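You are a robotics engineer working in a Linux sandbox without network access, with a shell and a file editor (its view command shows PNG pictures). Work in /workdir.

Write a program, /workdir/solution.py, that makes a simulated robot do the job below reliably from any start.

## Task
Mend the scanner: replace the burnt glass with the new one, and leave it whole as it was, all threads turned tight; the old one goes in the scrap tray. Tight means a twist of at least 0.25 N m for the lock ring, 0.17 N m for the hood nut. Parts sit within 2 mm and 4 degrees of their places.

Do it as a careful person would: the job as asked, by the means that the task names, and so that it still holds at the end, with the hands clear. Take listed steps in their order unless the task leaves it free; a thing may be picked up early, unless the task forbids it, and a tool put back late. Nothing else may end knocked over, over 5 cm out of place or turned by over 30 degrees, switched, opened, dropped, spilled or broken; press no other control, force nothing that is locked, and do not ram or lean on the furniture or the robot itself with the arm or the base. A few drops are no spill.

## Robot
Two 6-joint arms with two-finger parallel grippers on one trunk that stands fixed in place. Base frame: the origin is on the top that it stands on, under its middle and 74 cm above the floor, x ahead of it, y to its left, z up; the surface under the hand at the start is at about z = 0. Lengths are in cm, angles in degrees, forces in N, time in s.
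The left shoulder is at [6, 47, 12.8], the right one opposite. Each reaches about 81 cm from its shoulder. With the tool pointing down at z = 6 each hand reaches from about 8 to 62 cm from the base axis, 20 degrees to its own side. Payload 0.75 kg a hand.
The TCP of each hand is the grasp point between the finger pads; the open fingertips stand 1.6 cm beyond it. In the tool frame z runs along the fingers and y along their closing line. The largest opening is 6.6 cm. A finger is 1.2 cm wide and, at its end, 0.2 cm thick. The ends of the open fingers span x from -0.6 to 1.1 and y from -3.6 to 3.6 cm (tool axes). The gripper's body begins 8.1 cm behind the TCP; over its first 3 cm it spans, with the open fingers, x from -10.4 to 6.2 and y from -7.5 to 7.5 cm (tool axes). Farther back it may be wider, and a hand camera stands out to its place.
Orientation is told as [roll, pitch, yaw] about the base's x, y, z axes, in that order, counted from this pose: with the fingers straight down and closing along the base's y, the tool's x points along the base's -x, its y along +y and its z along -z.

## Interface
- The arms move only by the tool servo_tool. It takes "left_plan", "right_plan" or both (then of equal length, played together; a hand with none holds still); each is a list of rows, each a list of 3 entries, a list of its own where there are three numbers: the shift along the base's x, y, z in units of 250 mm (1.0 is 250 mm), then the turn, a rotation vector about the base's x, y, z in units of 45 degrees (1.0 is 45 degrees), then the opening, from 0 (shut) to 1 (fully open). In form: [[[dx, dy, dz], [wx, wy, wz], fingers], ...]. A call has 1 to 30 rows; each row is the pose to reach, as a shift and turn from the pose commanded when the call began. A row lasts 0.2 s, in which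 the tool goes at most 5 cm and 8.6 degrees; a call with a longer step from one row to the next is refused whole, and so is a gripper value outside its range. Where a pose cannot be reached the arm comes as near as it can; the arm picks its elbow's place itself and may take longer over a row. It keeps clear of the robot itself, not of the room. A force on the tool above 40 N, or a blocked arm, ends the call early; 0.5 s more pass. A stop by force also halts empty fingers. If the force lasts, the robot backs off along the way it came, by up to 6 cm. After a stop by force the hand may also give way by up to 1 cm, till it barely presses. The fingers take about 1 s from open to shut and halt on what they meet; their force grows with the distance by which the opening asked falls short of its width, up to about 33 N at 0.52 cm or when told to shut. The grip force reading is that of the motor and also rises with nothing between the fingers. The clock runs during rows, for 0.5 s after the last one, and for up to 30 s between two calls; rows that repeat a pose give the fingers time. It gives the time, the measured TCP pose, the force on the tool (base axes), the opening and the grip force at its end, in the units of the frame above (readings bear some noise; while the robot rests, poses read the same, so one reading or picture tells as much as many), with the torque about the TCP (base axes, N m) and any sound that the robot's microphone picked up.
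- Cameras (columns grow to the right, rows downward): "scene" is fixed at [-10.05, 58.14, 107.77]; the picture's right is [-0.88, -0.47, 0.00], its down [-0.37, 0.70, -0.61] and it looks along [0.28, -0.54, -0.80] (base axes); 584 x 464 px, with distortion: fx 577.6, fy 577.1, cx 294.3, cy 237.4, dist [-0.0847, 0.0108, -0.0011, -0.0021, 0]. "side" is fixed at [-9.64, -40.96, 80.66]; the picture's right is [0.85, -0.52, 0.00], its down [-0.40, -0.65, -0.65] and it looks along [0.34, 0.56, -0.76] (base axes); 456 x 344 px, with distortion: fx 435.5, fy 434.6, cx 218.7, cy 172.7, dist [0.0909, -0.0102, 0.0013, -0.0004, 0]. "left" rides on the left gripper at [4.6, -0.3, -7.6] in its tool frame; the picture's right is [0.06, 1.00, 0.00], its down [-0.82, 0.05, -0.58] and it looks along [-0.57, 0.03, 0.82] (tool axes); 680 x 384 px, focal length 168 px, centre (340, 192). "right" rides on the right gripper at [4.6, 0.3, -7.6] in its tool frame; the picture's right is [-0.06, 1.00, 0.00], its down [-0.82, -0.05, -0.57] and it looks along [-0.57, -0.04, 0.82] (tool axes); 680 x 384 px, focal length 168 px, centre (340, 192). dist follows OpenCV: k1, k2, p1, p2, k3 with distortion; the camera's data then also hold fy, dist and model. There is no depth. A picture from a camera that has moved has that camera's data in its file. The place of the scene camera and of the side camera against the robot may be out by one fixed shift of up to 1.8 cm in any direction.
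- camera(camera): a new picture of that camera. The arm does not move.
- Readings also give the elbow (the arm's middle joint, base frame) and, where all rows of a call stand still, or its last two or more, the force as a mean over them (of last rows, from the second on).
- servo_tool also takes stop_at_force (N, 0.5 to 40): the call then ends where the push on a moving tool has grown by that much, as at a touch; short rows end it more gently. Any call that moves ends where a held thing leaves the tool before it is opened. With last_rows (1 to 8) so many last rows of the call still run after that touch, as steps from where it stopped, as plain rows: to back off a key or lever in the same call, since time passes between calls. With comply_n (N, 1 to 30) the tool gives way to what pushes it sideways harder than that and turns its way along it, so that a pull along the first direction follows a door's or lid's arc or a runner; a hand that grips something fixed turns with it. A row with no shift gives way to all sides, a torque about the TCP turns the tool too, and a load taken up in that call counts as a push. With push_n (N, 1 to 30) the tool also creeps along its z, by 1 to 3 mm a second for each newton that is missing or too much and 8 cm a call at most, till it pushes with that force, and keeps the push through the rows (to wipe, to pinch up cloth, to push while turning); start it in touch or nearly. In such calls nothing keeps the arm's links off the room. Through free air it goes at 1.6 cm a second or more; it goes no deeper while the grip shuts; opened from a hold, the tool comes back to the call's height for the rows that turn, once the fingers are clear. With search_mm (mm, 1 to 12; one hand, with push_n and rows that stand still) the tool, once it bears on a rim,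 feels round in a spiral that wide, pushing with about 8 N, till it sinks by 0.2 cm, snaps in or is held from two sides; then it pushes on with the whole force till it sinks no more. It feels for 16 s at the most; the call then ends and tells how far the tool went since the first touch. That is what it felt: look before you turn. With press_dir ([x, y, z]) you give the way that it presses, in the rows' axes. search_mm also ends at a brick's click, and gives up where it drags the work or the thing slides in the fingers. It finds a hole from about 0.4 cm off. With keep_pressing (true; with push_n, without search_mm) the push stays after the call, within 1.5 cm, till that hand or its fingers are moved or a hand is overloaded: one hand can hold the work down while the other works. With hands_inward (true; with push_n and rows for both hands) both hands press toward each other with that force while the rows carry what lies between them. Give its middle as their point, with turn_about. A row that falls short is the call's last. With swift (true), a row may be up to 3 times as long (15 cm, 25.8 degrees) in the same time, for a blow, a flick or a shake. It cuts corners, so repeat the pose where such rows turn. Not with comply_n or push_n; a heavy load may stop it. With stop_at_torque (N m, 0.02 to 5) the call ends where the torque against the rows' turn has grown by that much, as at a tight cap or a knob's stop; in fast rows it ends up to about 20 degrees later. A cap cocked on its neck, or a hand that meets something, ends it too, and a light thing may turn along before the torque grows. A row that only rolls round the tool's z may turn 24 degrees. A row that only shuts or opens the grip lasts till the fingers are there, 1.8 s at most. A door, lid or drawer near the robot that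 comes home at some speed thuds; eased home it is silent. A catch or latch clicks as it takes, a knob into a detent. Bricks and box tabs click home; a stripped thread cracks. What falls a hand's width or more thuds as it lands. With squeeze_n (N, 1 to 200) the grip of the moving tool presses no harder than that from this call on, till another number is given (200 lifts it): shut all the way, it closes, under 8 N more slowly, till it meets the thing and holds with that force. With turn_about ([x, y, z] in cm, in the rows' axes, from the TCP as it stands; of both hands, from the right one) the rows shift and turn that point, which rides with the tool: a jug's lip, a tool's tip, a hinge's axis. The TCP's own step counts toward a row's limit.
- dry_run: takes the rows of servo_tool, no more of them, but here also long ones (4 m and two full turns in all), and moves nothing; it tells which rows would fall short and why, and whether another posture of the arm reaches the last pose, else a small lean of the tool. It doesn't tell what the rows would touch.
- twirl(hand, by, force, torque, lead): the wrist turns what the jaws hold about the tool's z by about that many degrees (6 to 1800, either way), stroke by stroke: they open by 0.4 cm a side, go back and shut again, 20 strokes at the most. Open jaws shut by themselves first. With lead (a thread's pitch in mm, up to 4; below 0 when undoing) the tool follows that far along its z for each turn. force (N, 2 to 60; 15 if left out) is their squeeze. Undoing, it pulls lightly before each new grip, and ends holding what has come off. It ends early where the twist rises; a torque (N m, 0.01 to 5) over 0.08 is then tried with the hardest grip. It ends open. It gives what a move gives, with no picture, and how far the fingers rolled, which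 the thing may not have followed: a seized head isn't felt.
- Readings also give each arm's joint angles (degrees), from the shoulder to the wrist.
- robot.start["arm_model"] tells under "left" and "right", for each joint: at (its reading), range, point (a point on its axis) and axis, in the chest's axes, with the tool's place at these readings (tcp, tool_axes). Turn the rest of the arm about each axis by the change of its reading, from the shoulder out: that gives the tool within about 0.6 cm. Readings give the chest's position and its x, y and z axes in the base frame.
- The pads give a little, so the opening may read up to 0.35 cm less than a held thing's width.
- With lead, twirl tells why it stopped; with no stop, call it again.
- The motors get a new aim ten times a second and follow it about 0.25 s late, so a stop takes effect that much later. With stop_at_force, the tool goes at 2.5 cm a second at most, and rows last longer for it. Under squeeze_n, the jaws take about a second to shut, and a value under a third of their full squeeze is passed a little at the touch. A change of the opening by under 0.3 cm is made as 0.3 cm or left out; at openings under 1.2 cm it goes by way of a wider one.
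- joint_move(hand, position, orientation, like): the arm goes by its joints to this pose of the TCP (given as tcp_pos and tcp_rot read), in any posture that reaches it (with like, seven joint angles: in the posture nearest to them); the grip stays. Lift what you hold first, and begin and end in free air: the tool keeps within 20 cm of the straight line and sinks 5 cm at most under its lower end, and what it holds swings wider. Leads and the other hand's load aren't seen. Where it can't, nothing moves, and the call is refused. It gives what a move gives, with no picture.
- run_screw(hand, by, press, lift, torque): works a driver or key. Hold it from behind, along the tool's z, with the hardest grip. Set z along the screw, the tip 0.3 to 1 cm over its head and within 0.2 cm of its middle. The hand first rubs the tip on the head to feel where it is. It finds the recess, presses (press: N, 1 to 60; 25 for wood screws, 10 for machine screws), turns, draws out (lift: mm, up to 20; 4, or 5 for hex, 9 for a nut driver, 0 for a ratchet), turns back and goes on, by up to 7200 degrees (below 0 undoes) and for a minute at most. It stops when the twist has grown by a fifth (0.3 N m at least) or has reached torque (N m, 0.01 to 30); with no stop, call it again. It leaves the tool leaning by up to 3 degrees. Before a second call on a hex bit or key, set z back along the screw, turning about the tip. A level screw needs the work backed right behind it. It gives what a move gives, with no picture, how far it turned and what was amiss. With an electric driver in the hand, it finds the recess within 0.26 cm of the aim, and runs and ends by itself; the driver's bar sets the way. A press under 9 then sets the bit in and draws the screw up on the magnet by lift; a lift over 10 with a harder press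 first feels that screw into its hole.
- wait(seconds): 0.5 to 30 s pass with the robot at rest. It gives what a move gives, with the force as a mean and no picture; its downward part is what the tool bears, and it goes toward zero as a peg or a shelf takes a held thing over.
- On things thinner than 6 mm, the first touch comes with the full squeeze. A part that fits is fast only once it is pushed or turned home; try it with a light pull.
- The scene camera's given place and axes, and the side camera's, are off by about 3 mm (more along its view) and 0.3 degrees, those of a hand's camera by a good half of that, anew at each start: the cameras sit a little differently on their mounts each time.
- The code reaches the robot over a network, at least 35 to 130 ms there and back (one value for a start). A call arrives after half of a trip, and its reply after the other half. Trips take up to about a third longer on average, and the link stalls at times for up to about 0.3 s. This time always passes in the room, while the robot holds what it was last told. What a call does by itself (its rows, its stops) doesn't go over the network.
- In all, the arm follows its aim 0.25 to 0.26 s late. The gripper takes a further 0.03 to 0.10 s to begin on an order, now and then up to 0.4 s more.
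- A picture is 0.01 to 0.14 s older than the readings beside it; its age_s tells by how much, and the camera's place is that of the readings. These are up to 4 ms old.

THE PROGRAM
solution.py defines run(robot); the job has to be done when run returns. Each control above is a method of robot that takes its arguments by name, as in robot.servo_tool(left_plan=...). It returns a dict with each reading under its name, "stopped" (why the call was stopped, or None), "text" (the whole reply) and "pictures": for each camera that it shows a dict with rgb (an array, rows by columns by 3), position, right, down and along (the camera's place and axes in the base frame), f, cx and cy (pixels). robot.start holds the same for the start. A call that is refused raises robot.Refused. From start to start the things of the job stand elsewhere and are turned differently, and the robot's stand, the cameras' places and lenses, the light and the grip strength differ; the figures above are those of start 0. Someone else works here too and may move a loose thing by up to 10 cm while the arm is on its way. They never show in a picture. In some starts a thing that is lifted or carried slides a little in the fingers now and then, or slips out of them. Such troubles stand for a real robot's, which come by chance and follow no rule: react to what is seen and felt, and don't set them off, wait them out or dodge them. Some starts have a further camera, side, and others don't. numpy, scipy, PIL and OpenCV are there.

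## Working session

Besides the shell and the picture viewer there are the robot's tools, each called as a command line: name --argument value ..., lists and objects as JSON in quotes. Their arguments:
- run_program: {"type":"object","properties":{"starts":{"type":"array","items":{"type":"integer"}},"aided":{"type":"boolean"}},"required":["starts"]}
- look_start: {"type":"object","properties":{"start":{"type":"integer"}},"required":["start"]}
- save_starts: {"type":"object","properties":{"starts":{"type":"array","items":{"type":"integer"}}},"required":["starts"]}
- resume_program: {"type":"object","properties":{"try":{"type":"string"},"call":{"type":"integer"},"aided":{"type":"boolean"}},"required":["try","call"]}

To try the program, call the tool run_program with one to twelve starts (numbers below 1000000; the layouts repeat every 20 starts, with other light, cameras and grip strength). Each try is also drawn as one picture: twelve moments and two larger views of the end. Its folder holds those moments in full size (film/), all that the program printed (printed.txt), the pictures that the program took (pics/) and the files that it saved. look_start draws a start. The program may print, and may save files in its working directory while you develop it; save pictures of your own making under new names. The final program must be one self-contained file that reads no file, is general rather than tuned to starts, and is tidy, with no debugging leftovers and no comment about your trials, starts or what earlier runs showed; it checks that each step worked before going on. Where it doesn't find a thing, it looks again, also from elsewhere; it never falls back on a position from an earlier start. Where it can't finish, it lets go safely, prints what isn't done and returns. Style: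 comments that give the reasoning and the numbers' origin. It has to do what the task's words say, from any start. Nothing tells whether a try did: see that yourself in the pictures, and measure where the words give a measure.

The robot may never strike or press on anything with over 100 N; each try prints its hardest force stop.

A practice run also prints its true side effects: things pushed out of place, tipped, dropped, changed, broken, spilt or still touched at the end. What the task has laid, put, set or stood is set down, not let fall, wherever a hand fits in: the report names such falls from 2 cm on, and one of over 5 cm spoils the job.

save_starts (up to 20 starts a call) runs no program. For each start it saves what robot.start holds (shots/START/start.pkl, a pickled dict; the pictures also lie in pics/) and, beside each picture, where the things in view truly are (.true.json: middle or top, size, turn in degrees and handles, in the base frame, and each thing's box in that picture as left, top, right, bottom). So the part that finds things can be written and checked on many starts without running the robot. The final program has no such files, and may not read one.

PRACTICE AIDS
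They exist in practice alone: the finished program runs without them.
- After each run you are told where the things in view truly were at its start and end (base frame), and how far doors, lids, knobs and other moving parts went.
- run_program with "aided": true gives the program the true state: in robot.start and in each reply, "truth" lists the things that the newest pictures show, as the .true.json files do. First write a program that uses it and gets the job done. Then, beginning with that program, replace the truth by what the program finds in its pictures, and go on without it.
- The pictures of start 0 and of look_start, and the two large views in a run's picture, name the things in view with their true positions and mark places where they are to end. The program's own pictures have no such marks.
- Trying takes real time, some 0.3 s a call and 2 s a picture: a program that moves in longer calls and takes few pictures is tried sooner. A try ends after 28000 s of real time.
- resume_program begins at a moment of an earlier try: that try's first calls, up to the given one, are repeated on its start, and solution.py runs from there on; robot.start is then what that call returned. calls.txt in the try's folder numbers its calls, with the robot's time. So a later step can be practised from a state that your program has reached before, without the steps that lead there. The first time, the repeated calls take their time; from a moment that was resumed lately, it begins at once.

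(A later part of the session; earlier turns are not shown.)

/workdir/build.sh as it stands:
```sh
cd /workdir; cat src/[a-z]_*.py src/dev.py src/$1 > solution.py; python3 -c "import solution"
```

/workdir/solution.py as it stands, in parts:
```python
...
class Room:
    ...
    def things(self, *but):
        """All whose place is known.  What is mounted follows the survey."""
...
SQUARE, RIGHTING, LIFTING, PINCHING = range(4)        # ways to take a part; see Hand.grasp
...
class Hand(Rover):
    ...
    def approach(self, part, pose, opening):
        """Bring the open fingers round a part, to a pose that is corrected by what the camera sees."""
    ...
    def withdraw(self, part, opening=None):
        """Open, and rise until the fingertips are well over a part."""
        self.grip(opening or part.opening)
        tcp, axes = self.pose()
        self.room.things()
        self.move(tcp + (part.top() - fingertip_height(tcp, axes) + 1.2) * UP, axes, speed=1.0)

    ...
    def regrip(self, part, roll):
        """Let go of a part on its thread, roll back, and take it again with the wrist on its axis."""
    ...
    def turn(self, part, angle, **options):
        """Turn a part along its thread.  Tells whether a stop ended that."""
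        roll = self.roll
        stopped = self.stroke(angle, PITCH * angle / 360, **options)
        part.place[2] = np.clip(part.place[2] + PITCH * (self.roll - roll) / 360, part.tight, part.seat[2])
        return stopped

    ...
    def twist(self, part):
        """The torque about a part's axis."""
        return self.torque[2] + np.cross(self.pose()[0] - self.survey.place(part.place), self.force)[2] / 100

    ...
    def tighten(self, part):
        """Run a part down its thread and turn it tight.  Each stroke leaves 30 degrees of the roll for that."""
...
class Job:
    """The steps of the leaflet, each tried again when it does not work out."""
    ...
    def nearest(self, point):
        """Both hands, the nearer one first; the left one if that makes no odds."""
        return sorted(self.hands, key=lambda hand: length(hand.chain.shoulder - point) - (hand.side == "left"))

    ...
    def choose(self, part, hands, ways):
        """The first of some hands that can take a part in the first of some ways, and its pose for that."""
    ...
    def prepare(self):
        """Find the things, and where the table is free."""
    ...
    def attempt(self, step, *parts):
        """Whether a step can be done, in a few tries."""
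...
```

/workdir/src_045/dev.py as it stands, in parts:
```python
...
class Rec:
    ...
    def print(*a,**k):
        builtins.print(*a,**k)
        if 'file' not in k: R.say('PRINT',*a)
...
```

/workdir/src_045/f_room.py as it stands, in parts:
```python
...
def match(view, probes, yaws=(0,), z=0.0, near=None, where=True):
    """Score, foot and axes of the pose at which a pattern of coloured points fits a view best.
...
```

View /workdir/runs/045_start150/film.png

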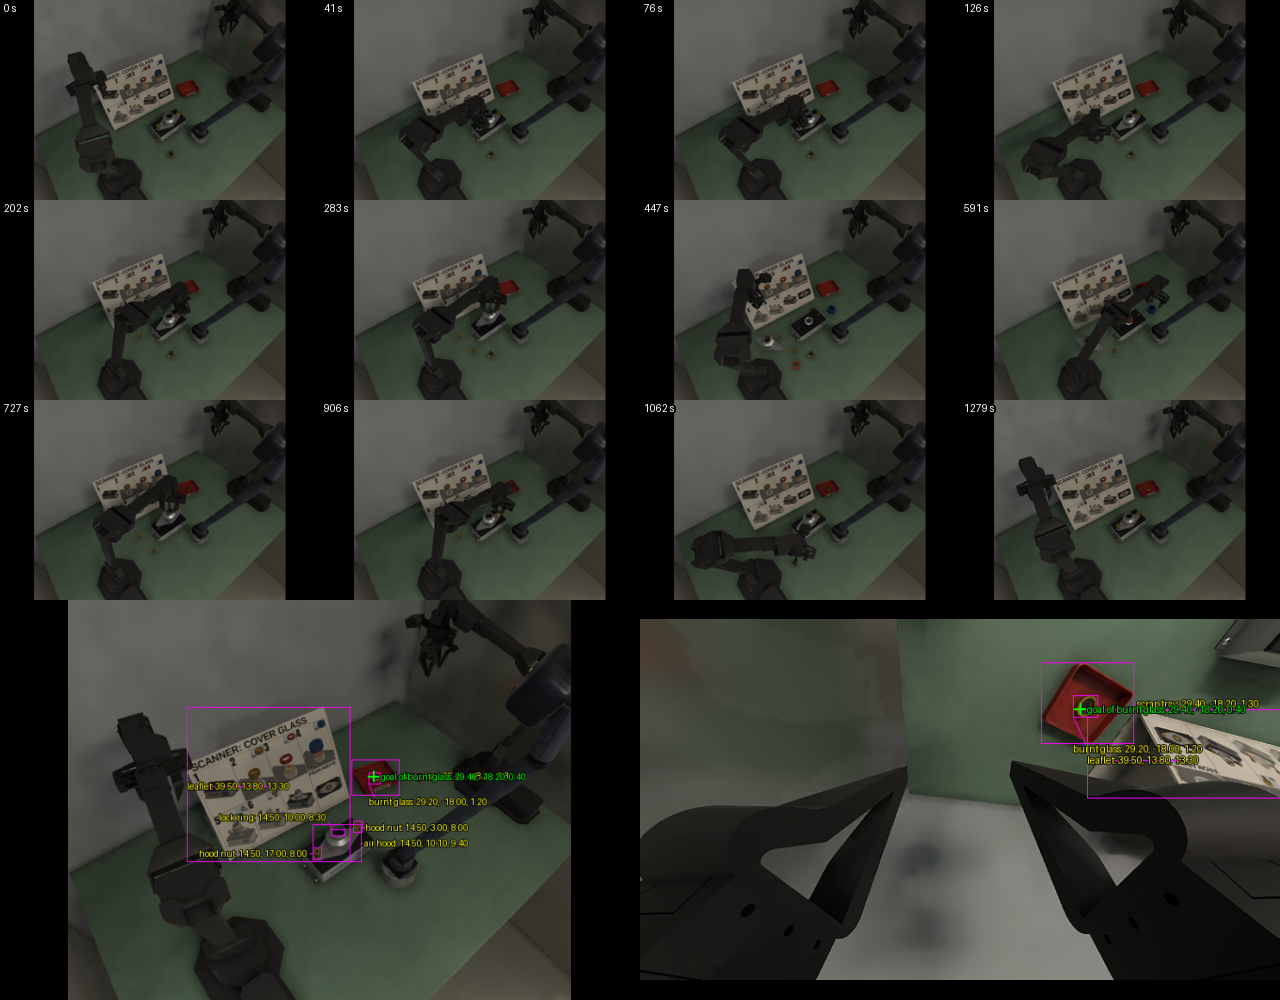

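```bash
cd /workdir; cat src/e10.py; cat src/e11.py; cat src/e9.py; cat src/e8.py; ls runs/044_start128/ck* runs/044_start145/ck* runs/044_start137/ck*; grep -A14 -m1 "pick l hood nut" runs/044_start145/log.txt | cut -c1-170;  grep "turn 320" runs/044_start145/log.txt | cut -c1-100
```

```text
def exp(R):
    job=restore(R,'/workdir/runs/038_start120/ck0488_12.pkl');R.base=475
    r=R.wait(seconds=0.5)
    for h in job.hands:
        R.say(h.side,'was',h.q,h.command,h.sag);h.note(r);h.opening=h.width;h.command=h.q+h.sag+h.load;R.say('is',h.q)
    R.say([(t['name'],t['centre'],t['tilt']) for t in R.camera(camera='scene')['truth'] if 'centre' in t],job.nuts[0].foot)
    send=Arm.send
    def s2(a,c,*x,**k):
        try: return send(a,c,*x,**k)
        finally: R.say('   sent',len(c),'cmd',a.command,'q',a.q,'gap',a.command-a.q,'F',a.force)
    Arm.send=s2
    job.nuts[0].foot=np.array([29.,19.5,0])
    play(R,job,12,13)
def exp(R):
    print({k:v for k,v in R.start.items() if k.startswith('left') or k in('t','stopped','text')})
    r=R.camera(camera='left');cv2.imwrite('l.png',r['pictures']['left']['rgb'][...,::-1])
    r=R.camera(camera='scene');cv2.imwrite('s.png',r['pictures']['scene']['rgb'][...,::-1]);print(r['truth'])
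def exp(R):
    job=Job(R)
    for h in job.hands:
        R.say(h.side,h.read_tcp,rotvec(h.read_axes@DOWN),h.q,h.sag)
        h.look();here=h.pose()[0];h.move(*h.lookout(abs(h.bearing(here)),32.))
        h.stroke(-140-h.roll)
        for k in range(4):
            h.stroke(70);R.say(h.side,h.roll,h.read_tcp,h.read_axes[:2,2]*57.3)
# lay parts on their side and head, look at them, and let the job turn them up again
def exp(R):
    job=restore(R,'/workdir/runs/018_start9/ck0261_7.pkl');R.base=260
    room=job.room;room.things()
    def flip(part): part.foot=part.foot+part.axes[:,2]*part.shape.height;part.axes=part.axes@rot([0,180,0])
    def look(part):
        a=part.axes;n=R.n
        R.say('EXPECT',part.name,part.foot+part.axes[:,2]*part.shape.height/2,part.axes[:,2])
        f=part.foot;m=part.middle();part.dropped=True
        job.locate(part)
        pickle.dump((part.name,f,a,m,n,R.n),open(f'exp{R.n:04d}.pk','wb'))
        if part.axes[:,2]@a[:,2]<-.5: R.say('WRONG WAY ROUND');flip(part)
        if part.axes[:,2]@a[:,2]<.9: R.say('WRONG');part.foot,part.axes=f,a
    def tip_over(part):
        hand=job.use(job.nearest(part.foot)[0]);opts=[]
        for yaw in hand.headings(part,part.foot,part.axes):
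            for lean in (-52,38):
                pose=hand.bite(part,part.foot,part.axes,yaw,lean);other=facing(yaw,-14-lean)
                if (other@pose[1].T@part.axes)[2,2]<part.axes[2,2]-.5: opts.append(pose)
        pose=hand.stance(opts,2.3,part.opening,part)
        hand.pick(part,pose);lean=-14-round(lean_for(pose[1][2]))
        hand.laying=lambda yaws=range(0,360,15):[facing(y,lean) for y in yaws]
        g=hand.grasp
        def both(p,f,t,way): return g(p,f,t,RIGHTING) and (tilt_of(t)>150 or g(p,f+t[:,2]*p.shape.height,t@rot([0,180,0]),RIGHTING))
        hand.grasp=both
        try: hand.park()
        finally: del hand.laying,hand.grasp
        look(part)
    for part in PARTS(job):
        try:
            for k in range(2):
                R.say('=====',part.name,k,f't={R.t} real={time.time()-R.t0:.0f}');tip_over(part)
            R.say('===== up again')
            for k in range(3):
                if tilt_of(part.axes)>20: job.take(part).park();look(part)
        except Exception as e:
            R.say('FAILED',traceback.format_exc(limit=-3));job.recover()
def PARTS(job): return job.seal,job.ring,job.nuts[0]
runs/044_start128/ck0000_0.pkl
runs/044_start128/ck0009_1.pkl
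runs/044_start128/ck0081_2.pkl
runs/044_start128/ck0156_3.pkl
runs/044_start128/ck0185_4.pkl
runs/044_start128/ck0231_5.pkl
runs/044_start128/ck0254_6.pkl
runs/044_start128/ck0285_7.pkl
runs/044_start128/ck0317_8.pkl
runs/044_start128/ck0348_9.pkl
runs/044_start128/ck0420_10.pkl
runs/044_start128/ck0465_11.pkl
runs/044_start128/ck0537_12.pkl
runs/044_start128/ck0610_13.pkl
runs/044_start128/ck0616_14.pkl
runs/044_start137/ck0000_0.pkl
runs/044_start137/ck0008_1.pkl
runs/044_start137/ck0070_2.pkl
runs/044_start137/ck0136_3.pkl
runs/044_start137/ck0155_4.pkl
runs/044_start137/ck0205_5.pkl
runs/044_start137/ck0230_6.pkl
runs/044_start137/ck0284_7.pkl
runs/044_start137/ck0316_8.pkl
runs/044_start137/ck0348_9.pkl
runs/044_start137/ck0418_10.pkl
runs/044_start137/ck0459_11.pkl
runs/044_start137/ck0539_12.pkl
runs/044_start137/ck0605_13.pkl
runs/044_start137/ck0608_14.pkl
runs/044_start145/ck0000_0.pkl
runs/044_start145/ck0009_1.pkl
runs/044_start145/ck0082_2.pkl
runs/044_start145/ck0158_3.pkl
runs/044_start145/ck0185_4.pkl
runs/044_start145/ck0228_5.pkl
runs/044_start145/ck0250_6.pkl
runs/044_start145/ck0279_7.pkl
runs/044_start145/ck0311_8.pkl
runs/044_start145/ck0338_9.pkl
runs/044_start145/ck0403_10.pkl
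runs/044_start145/ck0448_11.pkl
runs/044_start145/ck0536_12.pkl
runs/044_start145/ck0608_13.pkl
runs/044_start145/ck0613_14.pkl
19  pick l hood nut t=27.8 real=35
21   travel l [13.78  6.77 12.64] [ -0.2  -0.4 -44.5] F [0.5 0.1 0.7] T -0.03 w 3.79
22   see 2 l [13.69  6.84 12.72] [ -0.5  -0.  -44.3] F [0.5 0.1 0.7] T -0.03 w 3.79 [13.62 -0.21  0.53] [ 0.01 -0.55  0.11 -0.3   3.36 -3.69]
22      shift_in [ 0 -1] 0.76
29   grip 0.0 l [13.39  6.82  9.75] [ -0.6   0.1 117.6] F [ 0.   0.3 -0.4] T 0.0 w 2.23
30   turn 320 False roll 160.72 tw 0.0 l [13.45  6.83  9.82] [-0.6 -0.3 77. ] F [-0.3  0.1  0.1] T 0.0 w 2.23
31   pull False l [13.45  6.82  9.82] [-0.6 -0.3 77.1] F [  1.3  -2.2 -13.1] T 0.01 w 2.23
32   grip 3.8 l [13.35  6.85  9.84] [-0.3 -0.3 77.1] F [ 0.3  1.1 -1.4] T 0.0 w 3.83
35   grip 0.0 l [13.44  6.78  9.9 ] [  0.    0.  116.9] F [-0.4 -1.3 -0.2] T 0.03 w 2.26
36   turn 320 False roll 159.36 tw -0.04 l [13.44  6.78  9.94] [ 0.1  0.1 76.3] F [ 0.2  0.2 -0.8] T -0.04 w 2.26
37   pull False l [13.44  6.79  9.94] [ 0.   0.2 76.6] F [  0.8  -1.9 -12.2] T 0.06 w 2.26
38   grip 3.8 l [13.37  6.75  9.94] [ 0.2  0.4 76.7] F [ 0.2 -1.3 -1. ] T 0.02 w 3.76
43   grip 0.0 l [13.45  6.77  9.98] [  0.2   0.2 117.1] F [-1.  -2.7 -0.2] T -0.01 w 2.23
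44   turn 320 False roll 159.82 tw -0.06 l [13.43  6.77 10.03] [-0.2  0.2 76.6] F [-0.3 -0.9  0.2] T -0.06 w 2.25
45   pull False l [13.43  6.76 10.03] [-0.2  0.2 76.8] F [  0.9  -3.2 -13.1] T 0.05 w 2.25
30   turn 320 False roll 160.72 tw 0.0 l [13.45  6.83  9.82] [-0.6 -0.3 77. ] F [-0.3  0.1  0.1] T 0
36   turn 320 False roll 159.36 tw -0.04 l [13.44  6.78  9.94] [ 0.1  0.1 76.3] F [ 0.2  0.2 -0.8] T
44   turn 320 False roll 159.82 tw -0.06 l [13.43  6.77 10.03] [-0.2  0.2 76.6] F [-0.3 -0.9  0.2] T
49   turn 320 False roll 160.39 tw -0.05 l [13.39  6.75 10.13] [-0.5  0.1 76.8] F [-0.1  0.7  0.2] T
54   turn 320 False roll 160.84 tw -0.05 l [13.4   6.83 10.27] [-0.9 -0.3 76.9] F [-0.7 -0.5  0.4] T
60   turn 320 False roll 159.54 tw -0.06 l [13.38  6.72 10.35] [-0.5  0.2 76. ] F [-1.2 -1.1 -2.6] T
66   turn 320 False roll 159.5 tw -0.04 l [13.43  6.82 10.45] [-0.1  0.3 76.4] F [-0.3  1.1 -1.8] T 
103   turn 320 False roll 159.21 tw -0.08 r [14.39 -7.01 10.08] [   0.4   -0.1 -124.1] F [-0.8 -1.8 
112   turn 320 False roll 160.2 tw -0.07 r [14.35 -7.08 10.18] [   0.2   -0.2 -123.3] F [ 0.5 -0.4  
117   turn 320 False roll 159.82 tw -0.05 r [14.33 -7.1  10.25] [  -0.1   -0.3 -123.9] F [-0.1 -1.4 
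123   turn 320 False roll 159.74 tw -0.08 r [14.4  -7.03 10.29] [  -0.4    0.  -124.2] F [2.3 1.3 0.
129   turn 320 False roll 160.22 tw -0.03 r [14.41 -7.06 10.38] [  -0.7   -0.1 -124. ] F [-0.8 -0.2 
135   turn 320 False roll 160.16 tw -0.01 r [14.44 -7.01 10.46] [  -1.     0.  -124.3] F [ 0.1 -1.3 
141   turn 320 False roll 159.33 tw -0.11 r [14.35 -7.08 10.54] [  -0.2    0.  -124.4] F [ 0.2 -0.3 
197   turn 320 False roll 160.27 tw -0.06 l [14.05 -0.06  9.94] [-0.4  0.3 75.7] F [-0.1 -3.4 -0.6] 
203   turn 320 False roll 159.7 tw -0.06 l [14.1   0.15 10.08] [-0.5 -0.2 75. ] F [-0.1 -3.2  1.5] T
208   turn 320 False roll 160.05 tw -0.04 l [14.11  0.2  10.19] [-0.4 -0.3 75.4] F [-0.6 -0.8  2.6] 
213   turn 320 False roll 159.67 tw -0.02 l [14.12  0.16 10.28] [-0.5 -0.2 75. ] F [ 0.2 -0.9  0.7] 
```

```bash
cd /workdir; cp solution.py tmp/final_045.py; cat > src/e12.py <<'E'
# break-away twist of each thread: as delivered, and after the program's own tightening
def exp(R):
    job=Job(R);job.prepare()
    def probe(hand,part,tag):
        hand.regrip(part,-40);tw=[]
        for k in range(16):
            hand.turn(part,4.0);tw.append(-hand.twist(part))
        print(part.name,hand.side,tag,'peak',round(max(tw),2),'free',round(np.mean(tw[-4:]),2),np.round(tw,2))
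    def test(part):
        hand,pose=job.choose(part,job.nearest(part.foot),[SQUARE]);hand.approach(part,pose,part.opening)
        probe(hand,part,'as delivered')
        for k in range(2):
            hand.tighten(part);R.wait(seconds=5);job.room.things()
            hand,pose=job.choose(part,job.nearest(part.foot),[SQUARE]);hand.approach(part,pose,part.opening)
            probe(hand,part,'after tighten')
        hand.withdraw(part)
    job.room.things()
    for nut in job.nuts: test(nut);job.attempt(job.take_off,nut)
    job.attempt(job.take_off,job.hood);test(job.ring)
E
./build.sh e12.py
```

```text
(no output)
```

run_program --starts '[128,137,145,150,151,154]' --aided true

```text
start 128: the program ran to its end; ended at 738 s after 526 calls; force stops 0; side effects: none; picture: runs/046_start128/film.png
truly, at the start (base frame, cm): new glass middle [21.2, 16.2, 0.8], turned 74.0 degrees; seal ring middle [19.5, 0.0, 8.8], turned -90.0 degrees; air hood middle [19.5, 0.0, 9.4], turned -90.0 degrees; lock ring middle [19.5, 0.0, 8.3], turned -90.0 degrees; hood nut middle [19.5, 7.0, 8.0], turned -90.0 degrees; hood nut middle [19.5, -7.0, 8.0], turned -90.0 degrees; burnt glass middle [19.5, 0.0, 8.0], turned -90.0 degrees; scrap tray top [19.9, -31.1, 0.4], turned -78.0 degrees; leaflet middle [45.0, 1.1, 13.3], turned -81.0 degrees; scrap tray middle [19.9, -31.1, 1.3], turned -78.0 degrees
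truly, at the end (base frame, cm): new glass middle [21.2, 16.2, 0.8], turned 74.0 degrees; seal ring middle [19.5, 0.0, 8.8], turned -89.0 degrees; air hood middle [20.1, 24.4, 3.2], turned 179.0 degrees; lock ring middle [19.5, 0.0, 8.3], turned -40.0 degrees; hood nut middle [14.6, 17.7, 1.4], turned -142.0 degrees; hood nut middle [19.3, -15.9, 1.4], turned 55.0 degrees; burnt glass middle [19.5, 0.0, 8.1], turned -90.0 degrees; scrap tray top [19.9, -31.1, 0.4], turned -78.0 degrees; leaflet middle [45.0, 1.1, 13.3], turned -81.0 degrees; scrap tray middle [19.9, -31.1, 1.3], turned -78.0 degrees
hood nut left as delivered peak 0.1 free 0.06 [0.08 0.07 0.05 0.09 0.06 0.09 0.08 0.1  0.1  0.08 0.02 0.05 0.07 0.07 0.03 0.05]
hood nut left after tighten peak 0.31 free 0.06 [0.31 0.26 0.28 0.25 0.19 0.16 0.11 0.11 0.09 0.13 0.09 0.07 0.04 0.05 0.08 0.07]
hood nut left after tighten peak 0.31 free 0.06 [0.24 0.28 0.31 0.25 0.2  0.15 0.11 0.1  0.08 0.08 0.05 0.07 0.04 0.05 0.08 0.04]
hood nut right as delivered peak 0.1 free 0.07 [0.09 0.06 0.04 0.08 0.05 0.04 0.06 0.08 0.06 0.08 0.09 0.05 0.1  0.06 0.06 0.08]
hood nut right after tighten peak 0.28 free 0.07 [0.28 0.2  0.2  0.15 0.03 0.11 0.06 0.05 0.05 0.07 0.04 0.07 0.06 0.07 0.07 0.08]
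hood nut right after tighten peak 0.28 free 0.04 [0.28 0.23 0.23 0.17 0.14 0.07 0.12 0.07 0.07 0.1  0.07 0.07 0.01 0.09 0.03 0.02]
lock ring left as delivered peak 0.24 free 0.08 [0.24 0.17 0.12 0.11 0.09 0.07 0.06 0.06 0.06 0.03 0.07 0.13 0.08 0.06 0.08 0.08]
lock ring left after tighten peak 0.45 free 0.07 [0.45 0.33 0.29 0.24 0.17 0.12 0.14 0.08 0.11 0.1  0.07 0.09 0.06 0.08 0.09 0.05]
lock ring left after tighten peak 0.43 free 0.06 [0.43 0.4  0.26 0.25 0.21 0.1  0.08 0.09 0.09 0.07 0.04 0.07 0.07 0.05 0.04 0.09]

start 137: the program ran to its end; ended at 674 s after 474 calls; force stops 0; side effects: none; picture: runs/046_start137/film.png
truly, at the start (base frame, cm): new glass middle [11.1, 15.4, 0.8], turned -43.0 degrees; seal ring middle [24.5, 10.0, 8.8], turned -90.0 degrees; air hood middle [24.5, 10.0, 9.4], turned -90.0 degrees; lock ring middle [24.5, 10.0, 8.3], turned -90.0 degrees; hood nut middle [24.5, 17.0, 8.0], turned -90.0 degrees; hood nut middle [24.5, 3.0, 8.0], turned -90.0 degrees; burnt glass middle [24.5, 10.0, 8.0], turned -90.0 degrees; scrap tray top [19.9, -22.5, 0.4], turned -70.0 degrees; leaflet middle [52.5, 17.5, 13.3], turned -84.0 degrees; scrap tray middle [19.9, -22.5, 1.3], turned -70.0 degrees
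truly, at the end (base frame, cm): new glass middle [11.1, 15.4, 0.8], turned -43.0 degrees; seal ring middle [24.5, 10.0, 8.8], turned -89.0 degrees; air hood middle [30.4, 31.9, 3.2], turned -61.0 degrees; lock ring middle [24.5, 10.0, 8.3], turned -37.0 degrees; hood nut middle [24.0, 26.0, 1.4], turned -30.0 degrees; hood nut middle [36.5, 19.7, 1.4], turned 61.0 degrees; burnt glass middle [24.5, 10.0, 8.1], turned -90.0 degrees; scrap tray top [19.9, -22.5, 0.4], turned -70.0 degrees; leaflet middle [52.5, 17.5, 13.3], turned -84.0 degrees; scrap tray middle [19.9, -22.5, 1.3], turned -70.0 degrees
hood nut left as delivered peak 0.11 free 0.07 [0.09 0.08 0.07 0.08 0.08 0.09 0.09 0.09 0.08 0.09 0.09 0.11 0.04 0.09 0.08 0.07]
hood nut left after tighten peak 0.21 free 0.07 [0.2  0.17 0.21 0.19 0.14 0.12 0.14 0.08 0.08 0.06 0.07 0.09 0.09 0.07 0.06 0.05]
hood nut left after tighten peak 0.26 free 0.09 [0.25 0.26 0.19 0.16 0.11 0.11 0.12 0.1  0.05 0.08 0.13 0.05 0.09 0.12 0.09 0.07]
hood nut left as delivered peak 0.11 free 0.07 [0.1  0.11 0.08 0.07 0.07 0.05 0.08 0.07 0.07 0.06 0.04 0.1  0.08 0.07 0.06 0.08]
hood nut left after tighten peak 0.29 free 0.08 [0.29 0.25 0.24 0.13 0.15 0.09 0.12 0.11 0.06 0.06 0.09 0.08 0.08 0.08 0.06 0.08]
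hood nut left after tighten peak 0.32 free 0.08 [0.32 0.27 0.2  0.19 0.14 0.16 0.11 0.1  0.08 0.09 0.06 0.06 0.07 0.11 0.05 0.08]
lock ring left as delivered peak 0.24 free 0.1 [0.24 0.16 0.14 0.12 0.09 0.07 0.07 0.11 0.07 0.1  0.08 0.03 0.08 0.11 0.09 0.12]
lock ring left after tighten peak 0.47 free 0.09 [0.47 0.37 0.3  0.23 0.18 0.13 0.09 0.09 0.14 0.14 0.07 0.14 0.06 0.1  0.08 0.11]
lock ring left after tighten peak 0.41 free 0.09 [0.41 0.35 0.28 0.24 0.15 0.14 0.13 0.12 0.13 0.12 0.07 0.08 0.11 0.06 0.08 0.13]

start 145: the program ran to its end; ended at 758 s after 552 calls; force stops 0; side effects: none; picture: runs/046_start145/film.png
truly, at the start (base frame, cm): new glass middle [11.0, 13.7, 0.8], turned -162.0 degrees; seal ring middle [14.5, 0.0, 8.8], turned -90.0 degrees; air hood middle [14.5, 0.0, 9.4], turned -90.0 degrees; lock ring middle [14.5, 0.0, 8.3], turned -90.0 degrees; hood nut middle [14.5, 7.0, 8.0], turned -90.0 degrees; hood nut middle [14.5, -7.0, 8.0], turned -90.0 degrees; burnt glass middle [14.5, 0.0, 8.0], turned -90.0 degrees; scrap tray top [35.0, -25.0, 0.4], turned -86.0 degrees; leaflet middle [38.9, 16.8, 13.3], turned -101.0 degrees; scrap tray middle [35.0, -25.0, 1.3], turned -86.0 degrees
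truly, at the end (base frame, cm): new glass middle [11.0, 13.7, 0.8], turned -162.0 degrees; seal ring middle [14.5, 0.0, 8.8], turned -89.0 degrees; air hood middle [3.6, 19.8, 3.2], turned -121.0 degrees; lock ring middle [14.5, 0.0, 8.3], turned -37.0 degrees; hood nut middle [19.4, 16.8, 1.4], turned -129.0 degrees; hood nut middle [16.0, -11.9, 1.4], turned 150.0 degrees; burnt glass middle [14.5, 0.0, 8.1], turned -89.0 degrees; scrap tray top [35.0, -25.0, 0.4], turned -86.0 degrees; leaflet middle [38.9, 16.8, 13.3], turned -101.0 degrees; scrap tray middle [35.0, -25.0, 1.3], turned -86.0 degrees
hood nut left as delivered peak 0.09 free 0.06 [0.06 0.05 0.07 0.05 0.06 0.06 0.04 0.03 0.03 0.03 0.03 0.02 0.09 0.03 0.06 0.08]
hood nut left after tighten peak 0.29 free 0.06 [0.29 0.24 0.16 0.13 0.13 0.07 0.09 0.06 0.04 0.01 0.02 0.05 0.06 0.07 0.06 0.06]
hood nut left after tighten peak 0.3 free 0.08 [0.3  0.23 0.15 0.18 0.12 0.05 0.08 0.05 0.07 0.09 0.06 0.05 0.11 0.06 0.07 0.08]
hood nut right as delivered peak 0.11 free 0.06 [0.04 0.08 0.09 0.03 0.1  0.11 0.07 0.02 0.07 0.05 0.07 0.07 0.06 0.06 0.05 0.08]
hood nut right after tighten peak 0.29 free 0.07 [0.29 0.13 0.14 0.13 0.1  0.13 0.08 0.12 0.1  0.05 0.05 0.05 0.07 0.06 0.07 0.09]
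hood nut right after tighten peak 0.25 free 0.07 [0.25 0.19 0.19 0.13 0.08 0.11 0.1  0.04 0.06 0.05 0.1  0.05 0.08 0.02 0.08 0.08]
Setback: stopped in row 21 (right hand): the held thing left the tool; the commanded pose is now the measured one
lock ring left as delivered peak 0.22 free 0.09 [0.22 0.16 0.11 0.13 0.07 0.13 0.08 0.06 0.05 0.06 0.06 0.07 0.08 0.11 0.11 0.08]
lock ring left after tighten peak 0.43 free 0.08 [0.43 0.32 0.27 0.2  0.13 0.12 0.1  0.1  0.09 0.07 0.09 0.09 0.1  0.07 0.11 0.05]
lock ring left after tighten peak 0.39 free 0.07 [0.39 0.35 0.23 0.2  0.19 0.09 0.09 0.09 0.05 0.09 0.07 0.09 0.02 0.06 0.09 0.09]

start 150: the program ran to its end; ended at 703 s after 520 calls; force stops 0; side effects: none; picture: runs/046_start150/film.png
truly, at the start (base frame, cm): new glass middle [0.9, 19.3, 0.8], turned -155.0 degrees; air hood middle [14.5, 10.0, 9.4], turned -90.0 degrees; lock ring middle [14.5, 10.0, 8.3], turned -90.0 degrees; hood nut middle [14.5, 17.0, 8.0], turned -90.0 degrees; hood nut middle [14.5, 3.0, 8.0], turned -90.0 degrees; burnt glass middle [14.5, 10.0, 8.0], turned -90.0 degrees; scrap tray top [29.4, -18.3, 0.4], turned -104.0 degrees; leaflet middle [39.5, 13.8, 13.3], turned -94.0 degrees; scrap tray middle [29.4, -18.3, 1.3], turned -104.0 degrees
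truly, at the end (base frame, cm): new glass middle [0.9, 19.3, 0.8], turned -155.0 degrees; seal ring middle [14.5, 10.0, 8.8], turned -89.0 degrees; air hood middle [19.7, 33.4, 3.2], turned -150.0 degrees; lock ring middle [14.5, 10.0, 8.3], turned -44.0 degrees; hood nut middle [19.5, 26.0, 1.4], turned 177.0 degrees; hood nut middle [6.0, 25.2, 1.4], turned -144.0 degrees; burnt glass middle [14.5, 10.0, 8.1], turned -89.0 degrees; scrap tray top [29.4, -18.3, 0.4], turned -104.0 degrees; leaflet middle [39.5, 13.8, 13.3], turned -94.0 degrees; scrap tray middle [29.4, -18.3, 1.3], turned -104.0 degrees
hood nut left as delivered peak 0.13 free 0.08 [0.13 0.07 0.11 0.09 0.1  0.08 0.04 0.08 0.1  0.12 0.08 0.12 0.1  0.08 0.06 0.07]
hood nut left after tighten peak 0.29 free 0.07 [0.27 0.29 0.19 0.16 0.12 0.11 0.03 0.09 0.06 0.08 0.07 0.07 0.07 0.06 0.11 0.06]
hood nut left after tighten peak 0.34 free 0.03 [0.25 0.3  0.34 0.25 0.21 0.2  0.16 0.14 0.1  0.06 0.1  0.05 0.01 0.04 0.02 0.05]
hood nut left as delivered peak 0.09 free 0.05 [0.08 0.08 0.06 0.05 0.03 0.08 0.09 0.07 0.09 0.09 0.04 0.09 0.05 0.07 0.02 0.06]
hood nut left after tighten peak 0.31 free 0.08 [0.31 0.23 0.19 0.17 0.13 0.16 0.1  0.12 0.08 0.08 0.08 0.09 0.09 0.1  0.07 0.06]
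hood nut left after tighten peak 0.32 free 0.09 [0.32 0.27 0.18 0.18 0.15 0.13 0.11 0.11 0.1  0.06 0.03 0.08 0.09 0.07 0.1  0.09]
lock ring left as delivered peak 0.23 free 0.08 [0.23 0.14 0.12 0.13 0.07 0.08 0.07 0.07 0.05 0.05 0.1  0.06 0.1  0.06 0.08 0.07]
lock ring left after tighten peak 0.49 free 0.07 [0.49 0.47 0.38 0.31 0.19 0.18 0.14 0.13 0.07 0.05 0.08 0.08 0.07 0.07 0.08 0.08]
lock ring left after tighten peak 0.58 free 0.06 [0.58 0.46 0.37 0.29 0.26 0.17 0.17 0.11 0.1  0.07 0.06 0.1  0.07 0.03 0.08 0.05]

start 151: the program ran to its end; ended at 684 s after 501 calls; force stops 0; side effects: none; picture: runs/046_start151/film.png
truly, at the start (base frame, cm): new glass middle [14.8, 26.6, 0.8], turned -142.0 degrees; air hood middle [14.5, 10.0, 9.4], turned -90.0 degrees; lock ring middle [14.5, 10.0, 8.3], turned -90.0 degrees; hood nut middle [14.5, 17.0, 8.0], turned -90.0 degrees; hood nut middle [14.5, 3.0, 8.0], turned -90.0 degrees; burnt glass middle [14.5, 10.0, 8.0], turned -90.0 degrees; scrap tray top [29.9, -21.3, 0.4], turned -110.0 degrees; leaflet middle [38.7, 15.7, 13.3], turned -101.0 degrees; scrap tray middle [29.9, -21.3, 1.3], turned -110.0 degrees
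truly, at the end (base frame, cm): new glass middle [14.8, 26.6, 0.8], turned -142.0 degrees; seal ring middle [14.5, 10.0, 8.8], turned -89.0 degrees; air hood middle [25.0, 35.0, 3.2], turned -119.0 degrees; lock ring middle [14.5, 10.0, 8.3], turned -43.0 degrees; hood nut middle [24.8, 23.0, 1.4], turned 131.0 degrees; hood nut middle [2.8, 20.1, 1.4], turned -59.0 degrees; burnt glass middle [14.5, 10.0, 8.1], turned -89.0 degrees; scrap tray top [29.9, -21.3, 0.4], turned -110.0 degrees; leaflet middle [38.7, 15.7, 13.3], turned -101.0 degrees; scrap tray middle [29.9, -21.3, 1.3], turned -110.0 degrees
hood nut left as delivered peak 0.09 free 0.07 [0.08 0.09 0.07 0.04 0.06 0.09 0.07 0.04 0.05 0.04 0.01 0.08 0.06 0.06 0.08 0.06]
hood nut left after tighten peak 0.31 free 0.06 [0.23 0.3  0.31 0.23 0.21 0.13 0.14 0.11 0.12 0.11 0.06 0.12 0.03 0.07 0.06 0.08]
hood nut left after tighten peak 0.21 free 0.06 [0.21 0.2  0.18 0.12 0.11 0.07 0.11 0.06 0.04 0.12 0.06 0.09 0.05 0.09 0.05 0.06]
hood nut left as delivered peak 0.11 free 0.08 [0.1  0.04 0.03 0.03 0.05 0.1  0.03 0.02 0.06 0.08 0.04 0.08 0.04 0.08 0.08 0.11]
hood nut left after tighten peak 0.31 free 0.06 [0.31 0.21 0.18 0.15 0.14 0.11 0.08 0.08 0.08 0.05 0.07 0.04 0.09 0.05 0.07 0.03]
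hood nut left after tighten peak 0.28 free 0.06 [0.28 0.27 0.17 0.13 0.16 0.07 0.11 0.08 0.05 0.09 0.08 0.06 0.07 0.03 0.09 0.04]
lock ring left as delivered peak 0.22 free 0.08 [0.22 0.16 0.12 0.12 0.08 0.07 0.09 0.06 0.05 0.05 0.05 0.05 0.09 0.05 0.1  0.08]
lock ring left after tighten peak 0.43 free 0.06 [0.39 0.43 0.36 0.26 0.21 0.12 0.15 0.05 0.08 0.05 0.07 0.08 0.07 0.08 0.04 0.06]
lock ring left after tighten peak 0.51 free 0.07 [0.51 0.47 0.34 0.32 0.25 0.16 0.15 0.09 0.12 0.1  0.11 0.05 0.07 0.08 0.08 0.07]

start 154: the program ran to its end; ended at 699 s after 488 calls; force stops 0; side effects: none; picture: runs/046_start154/film.png
truly, at the start (base frame, cm): new glass middle [27.0, 27.0, 0.8], turned -175.0 degrees; seal ring middle [34.5, 0.0, 8.8], turned -90.0 degrees; air hood middle [34.5, 0.0, 9.4], turned -90.0 degrees; lock ring middle [34.5, 0.0, 8.3], turned -90.0 degrees; hood nut middle [34.5, 7.0, 8.0], turned -90.0 degrees; hood nut middle [34.5, -7.0, 8.0], turned -90.0 degrees; burnt glass middle [34.5, 0.0, 8.0], turned -90.0 degrees; scrap tray top [47.3, -32.2, 0.4], turned -80.0 degrees; leaflet middle [60.5, 7.3, 13.3], turned -96.0 degrees; scrap tray middle [47.3, -32.2, 1.3], turned -80.0 degrees
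truly, at the end (base frame, cm): new glass middle [27.0, 27.0, 0.8], turned -175.0 degrees; seal ring middle [34.5, 0.0, 8.8], turned -89.0 degrees; air hood middle [21.5, 2.2, 3.2], turned -104.0 degrees; lock ring middle [34.5, 0.0, 8.3], turned -42.0 degrees; hood nut middle [34.3, 15.9, 1.4], turned -9.0 degrees; hood nut middle [33.8, -17.2, 1.4], turned -116.0 degrees; burnt glass middle [34.5, 0.0, 8.1], turned -89.0 degrees; scrap tray top [47.3, -32.2, 0.4], turned -80.0 degrees; leaflet middle [60.5, 7.3, 13.3], turned -96.0 degrees; scrap tray middle [47.3, -32.2, 1.3], turned -80.0 degrees
hood nut left as delivered peak 0.1 free 0.07 [0.1  0.06 0.06 0.02 0.09 0.09 0.06 0.1  0.07 0.06 0.06 0.06 0.08 0.08 0.07 0.05]
hood nut left after tighten peak 0.3 free 0.07 [0.19 0.27 0.3  0.23 0.19 0.17 0.14 0.09 0.11 0.09 0.11 0.08 0.07 0.08 0.06 0.06]
hood nut left after tighten peak 0.3 free 0.06 [0.23 0.3  0.25 0.18 0.18 0.13 0.14 0.14 0.13 0.08 0.07 0.09 0.09 0.05 0.09 0.03]
hood nut right as delivered peak 0.09 free 0.07 [0.08 0.09 0.05 0.06 0.07 0.08 0.09 0.08 0.04 0.05 0.09 0.05 0.07 0.07 0.07 0.05]
hood nut right after tighten peak 0.29 free 0.05 [0.26 0.28 0.29 0.2  0.21 0.16 0.1  0.12 0.09 0.06 0.07 0.02 0.05 0.09 0.05 0.02]
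hood nut right after tighten peak 0.31 free 0.08 [0.25 0.31 0.29 0.22 0.2  0.18 0.13 0.07 0.1  0.1  0.06 0.07 0.1  0.06 0.12 0.05]
lock ring left as delivered peak 0.23 free 0.08 [0.23 0.13 0.17 0.11 0.1  0.13 0.1  0.08 0.1  0.07 0.07 0.1  0.08 0.06 0.08 0.11]
lock ring left after tighten peak 0.4 free 0.08 [0.4  0.39 0.36 0.29 0.18 0.19 0.17 0.13 0.12 0.11 0.1  0.05 0.07 0.07 0.09 0.07]
lock ring left after tighten peak 0.42 free 0.09 [0.3  0.42 0.35 0.29 0.24 0.14 0.16 0.11 0.1  0.07 0.07 0.11 0.1  0.1  0.09 0.07]
```

```bash
cd /workdir/tmp; cat > tw2.py <<'E'
import sys,re,glob,numpy as np
for f in sorted(glob.glob(f'/workdir/runs/{sys.argv[1]}_*/log.txt')):
    cur=None
    for l in open(f):
        m=re.match(r'\d+ +tighten \w (.*) t=',l)
        if m: cur=[];W=[]
        m=re.search(r'turn (\S+) (True|False) roll (\S+) tw (\S+) .* T (\S+) w (\S+)',l)
        if m and cur is not None and (m.group(2)=='True' or m.group(1)=='-4'): cur.append(('S' if m.group(2)=='True' else '')+m.group(4));W.append(m.group(6))
        m=re.search(r'PRINT (hood nut|lock ring) (\w+) after tighten (.*)',l)
        if m and m.group(1).startswith(sys.argv[2]):
            tw=np.array(m.group(3).split('[')[1].strip(']').split(),float);area=(tw-0.068).sum()*4
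            print(f.split('/')[-2][4:],m.group(2)[0],*cur,'| undo',tw[:7],'area',round(area,1),'w',*W)
E
python3 tw2.py 046 hood;python3 tw2.py 046 lock
```

```text
start128 l S-0.15 0.19 0.27 0.25 0.32 0.34 0.38 | undo [0.31 0.26 0.28 0.25 0.19 0.16 0.11] area 4.8 w 2.23 2.23 2.23 2.25 2.23 2.23 2.23
start128 l S-0.16 0.23 0.28 0.36 0.37 | undo [0.24 0.28 0.31 0.25 0.2  0.15 0.11] area 4.2 w 2.23 2.23 2.23 2.23 2.23
start128 r S-0.17 0.19 0.25 0.32 0.36 | undo [0.28 0.2  0.2  0.15 0.03 0.11 0.06] area 2.0 w 2.23 2.23 2.23 2.23 2.23
start128 r S-0.15 0.2 0.18 0.26 0.3 0.34 0.39 | undo [0.28 0.23 0.23 0.17 0.14 0.07 0.12] area 2.7 w 2.23 2.23 2.23 2.23 2.23 2.23 2.23
start137 l S-0.15 0.19 0.25 0.38 0.37 | undo [0.2  0.17 0.21 0.19 0.14 0.12 0.14] area 2.9 w 2.24 2.24 2.24 2.24 2.24
start137 l S-0.12 0.19 0.23 0.25 0.3 0.34 0.37 | undo [0.25 0.26 0.19 0.16 0.11 0.11 0.12] area 3.6 w 2.25 2.25 2.25 2.25 2.24 2.24 2.24
start137 l S-0.13 0.21 0.26 0.31 0.38 | undo [0.29 0.25 0.24 0.13 0.15 0.09 0.12] area 3.5 w 2.23 2.23 2.23 2.23 2.23
start137 l S-0.13 0.3 0.28 0.34 0.41 | undo [0.32 0.27 0.2  0.19 0.14 0.16 0.11] area 4.0 w 2.24 2.24 2.24 2.24 2.25
start145 l S-0.13 0.16 0.2 0.29 0.37 0.37 | undo [0.29 0.24 0.16 0.13 0.13 0.07 0.09] area 1.8 w 2.23 2.23 2.23 2.23 2.23 2.23
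start145 l S-0.12 0.16 0.2 0.26 0.28 0.31 0.35 0.38 | undo [0.3  0.23 0.15 0.18 0.12 0.05 0.08] area 2.6 w 2.25 2.25 2.25 2.25 2.25 2.23 2.23 2.23
start145 r S-0.11 0.17 0.24 0.29 0.37 0.38 | undo [0.29 0.13 0.14 0.13 0.1  0.13 0.08] area 2.3 w 2.23 2.23 2.23 2.23 2.23 2.23
start145 r S-0.11 0.19 0.22 0.23 0.31 0.33 0.39 | undo [0.25 0.19 0.19 0.13 0.08 0.11 0.1 ] area 2.1 w 2.25 2.25 2.25 2.23 2.23 2.23 2.23
start150 l S-0.16 0.16 0.23 0.27 0.31 0.36 0.34 | undo [0.27 0.29 0.19 0.16 0.12 0.11 0.03] area 3.0 w 2.22 2.22 2.25 2.25 2.25 2.25 2.25
start150 l S-0.2 0.24 0.28 0.18 0.24 0.3 0.32 0.43 | undo [0.25 0.3  0.34 0.25 0.21 0.2  0.16] area 4.8 w 2.25 2.25 2.25 2.22 2.25 2.25 2.25 2.25
start150 l S-0.17 0.19 0.2 0.29 0.31 0.44 | undo [0.31 0.23 0.19 0.17 0.13 0.16 0.1 ] area 3.9 w 2.25 2.25 2.25 2.25 2.25 2.25
start150 l S-0.14 0.19 0.21 0.26 0.27 0.31 0.36 0.37 | undo [0.32 0.27 0.18 0.18 0.15 0.13 0.11] area 3.9 w 2.25 2.25 2.25 2.25 2.25 2.25 2.25 2.25
start151 l S-0.15 0.19 0.25 0.26 0.2 0.3 0.37 0.41 | undo [0.23 0.3  0.31 0.23 0.21 0.13 0.14] area 4.9 w 2.24 2.24 2.24 2.24 2.24 2.24 2.24 2.24
start151 l S-0.13 0.16 0.19 0.25 0.32 0.38 | undo [0.21 0.2  0.18 0.12 0.11 0.07 0.11] area 2.1 w 2.24 2.24 2.24 2.24 2.24 2.24
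start151 l S-0.18 0.25 0.28 0.32 0.35 0.41 | undo [0.31 0.21 0.18 0.15 0.14 0.11 0.08] area 2.6 w 2.24 2.24 2.24 2.24 2.24 2.24
start151 l S-0.13 0.17 0.24 0.3 0.32 0.27 0.26 0.35 0.4 | undo [0.28 0.27 0.17 0.13 0.16 0.07 0.11] area 2.8 w 2.27 2.27 2.27 2.27 2.27 2.2 2.24 2.24 2.24
start154 l S-0.12 0.22 0.23 0.25 0.25 0.29 0.33 0.39 | undo [0.19 0.27 0.3  0.23 0.19 0.17 0.14] area 4.6 w 2.25 2.25 2.25 2.25 2.25 2.25 2.23 2.23
start154 l S-0.15 0.22 0.23 0.3 0.35 0.45 | undo [0.23 0.3  0.25 0.18 0.18 0.13 0.14] area 4.4 w 2.23 2.23 2.23 2.23 2.23 2.23
start154 r S-0.15 0.25 0.25 0.32 0.31 0.29 0.35 0.43 | undo [0.26 0.28 0.29 0.2  0.21 0.16 0.1 ] area 3.9 w 2.25 2.25 2.25 2.25 2.23 2.25 2.23 2.23
start154 r S-0.15 0.22 0.28 0.35 0.4 | undo [0.25 0.31 0.29 0.22 0.2  0.18 0.13] area 4.9 w 2.23 2.23 2.23 2.23 2.23
start128 l S-0.19 0.2 0.25 0.34 0.33 0.48 0.54 | undo [0.45 0.33 0.29 0.24 0.17 0.12 0.14] area 5.5 w 5.29 5.29 5.29 5.29 5.28 5.26 5.25
start128 l S-0.19 0.21 0.27 0.35 0.4 0.52 | undo [0.43 0.4  0.26 0.25 0.21 0.1  0.08] area 5.0 w 5.25 5.25 5.25 5.25 5.25 5.25
start137 l S-0.15 0.2 0.26 0.31 0.36 0.49 0.61 | undo [0.47 0.37 0.3  0.23 0.18 0.13 0.09] area 6.4 w 5.25 5.25 5.25 5.25 5.25 5.24 5.24
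start137 l S-0.19 0.21 0.26 0.34 0.43 0.51 | undo [0.41 0.35 0.28 0.24 0.15 0.14 0.13] area 6.0 w 5.33 5.33 5.33 5.33 5.33 5.33
start145 l S-0.1 0.15 0.18 0.28 0.34 0.43 0.52 | undo [0.43 0.32 0.27 0.2  0.13 0.12 0.1 ] area 5.0 w 5.25 5.25 5.25 5.25 5.25 5.25 5.25
start145 l S-0.17 0.21 0.25 0.33 0.42 0.51 | undo [0.39 0.35 0.23 0.2  0.19 0.09 0.09] area 4.4 w 5.33 5.33 5.33 5.33 5.33 5.33
start150 l S-0.18 0.22 0.26 0.35 0.35 0.47 0.56 | undo [0.49 0.47 0.38 0.31 0.19 0.18 0.14] area 7.1 w 5.28 5.28 5.28 5.28 5.25 5.25 5.25
start150 l S-0.18 0.21 0.29 0.33 0.4 0.48 0.64 | undo [0.58 0.46 0.37 0.29 0.26 0.17 0.17] area 7.5 w 5.25 5.25 5.25 5.25 5.25 5.25 5.25
start151 l S-0.13 0.22 0.26 0.31 0.34 0.46 0.54 | undo [0.39 0.43 0.36 0.26 0.21 0.12 0.15] area 5.6 w 5.25 5.25 5.25 5.25 5.25 5.25 5.25
start151 l S-0.22 0.26 0.26 0.32 0.44 0.6 | undo [0.51 0.47 0.34 0.32 0.25 0.16 0.15] area 7.5 w 5.25 5.25 5.25 5.25 5.25 5.25
start154 l S-0.16 0.21 0.31 0.29 0.37 0.47 0.53 | undo [0.4  0.39 0.36 0.29 0.18 0.19 0.17] area 6.8 w 5.26 5.26 5.26 5.26 5.26 5.25 5.24
start154 l S-0.1 0.17 0.23 0.31 0.35 0.48 0.59 | undo [0.3  0.42 0.35 0.29 0.24 0.14 0.16] area 6.5 w 5.25 5.25 5.25 5.25 5.25 5.25 5.25
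```

```bash
cd /workdir; cat > src/e13.py <<'E'
# how much twist the grip can give a nut, and what stays of it
def exp(R):
    job=Job(R);job.prepare()
    def test(part,n):
        hand,pose=job.choose(part,job.nearest(part.foot),[SQUARE]);hand.approach(part,pose,part.opening)
        hand.regrip(part,100);tw=[]
        for k in range(n):
            hand.turn(part,-4.0);tw.append(hand.twist(part))
        print(part.name,hand.side,'on',np.round(tw,2))
        hand.regrip(part,-40);tw=[]
        for k in range(16):
            hand.turn(part,4.0);tw.append(-hand.twist(part))
        print(part.name,hand.side,'off',np.round(tw,2))
        hand.withdraw(part)
    job.room.things()
    for nut in job.nuts: test(nut,28)
E
./build.sh e13.py
```

```text
(no output)
```

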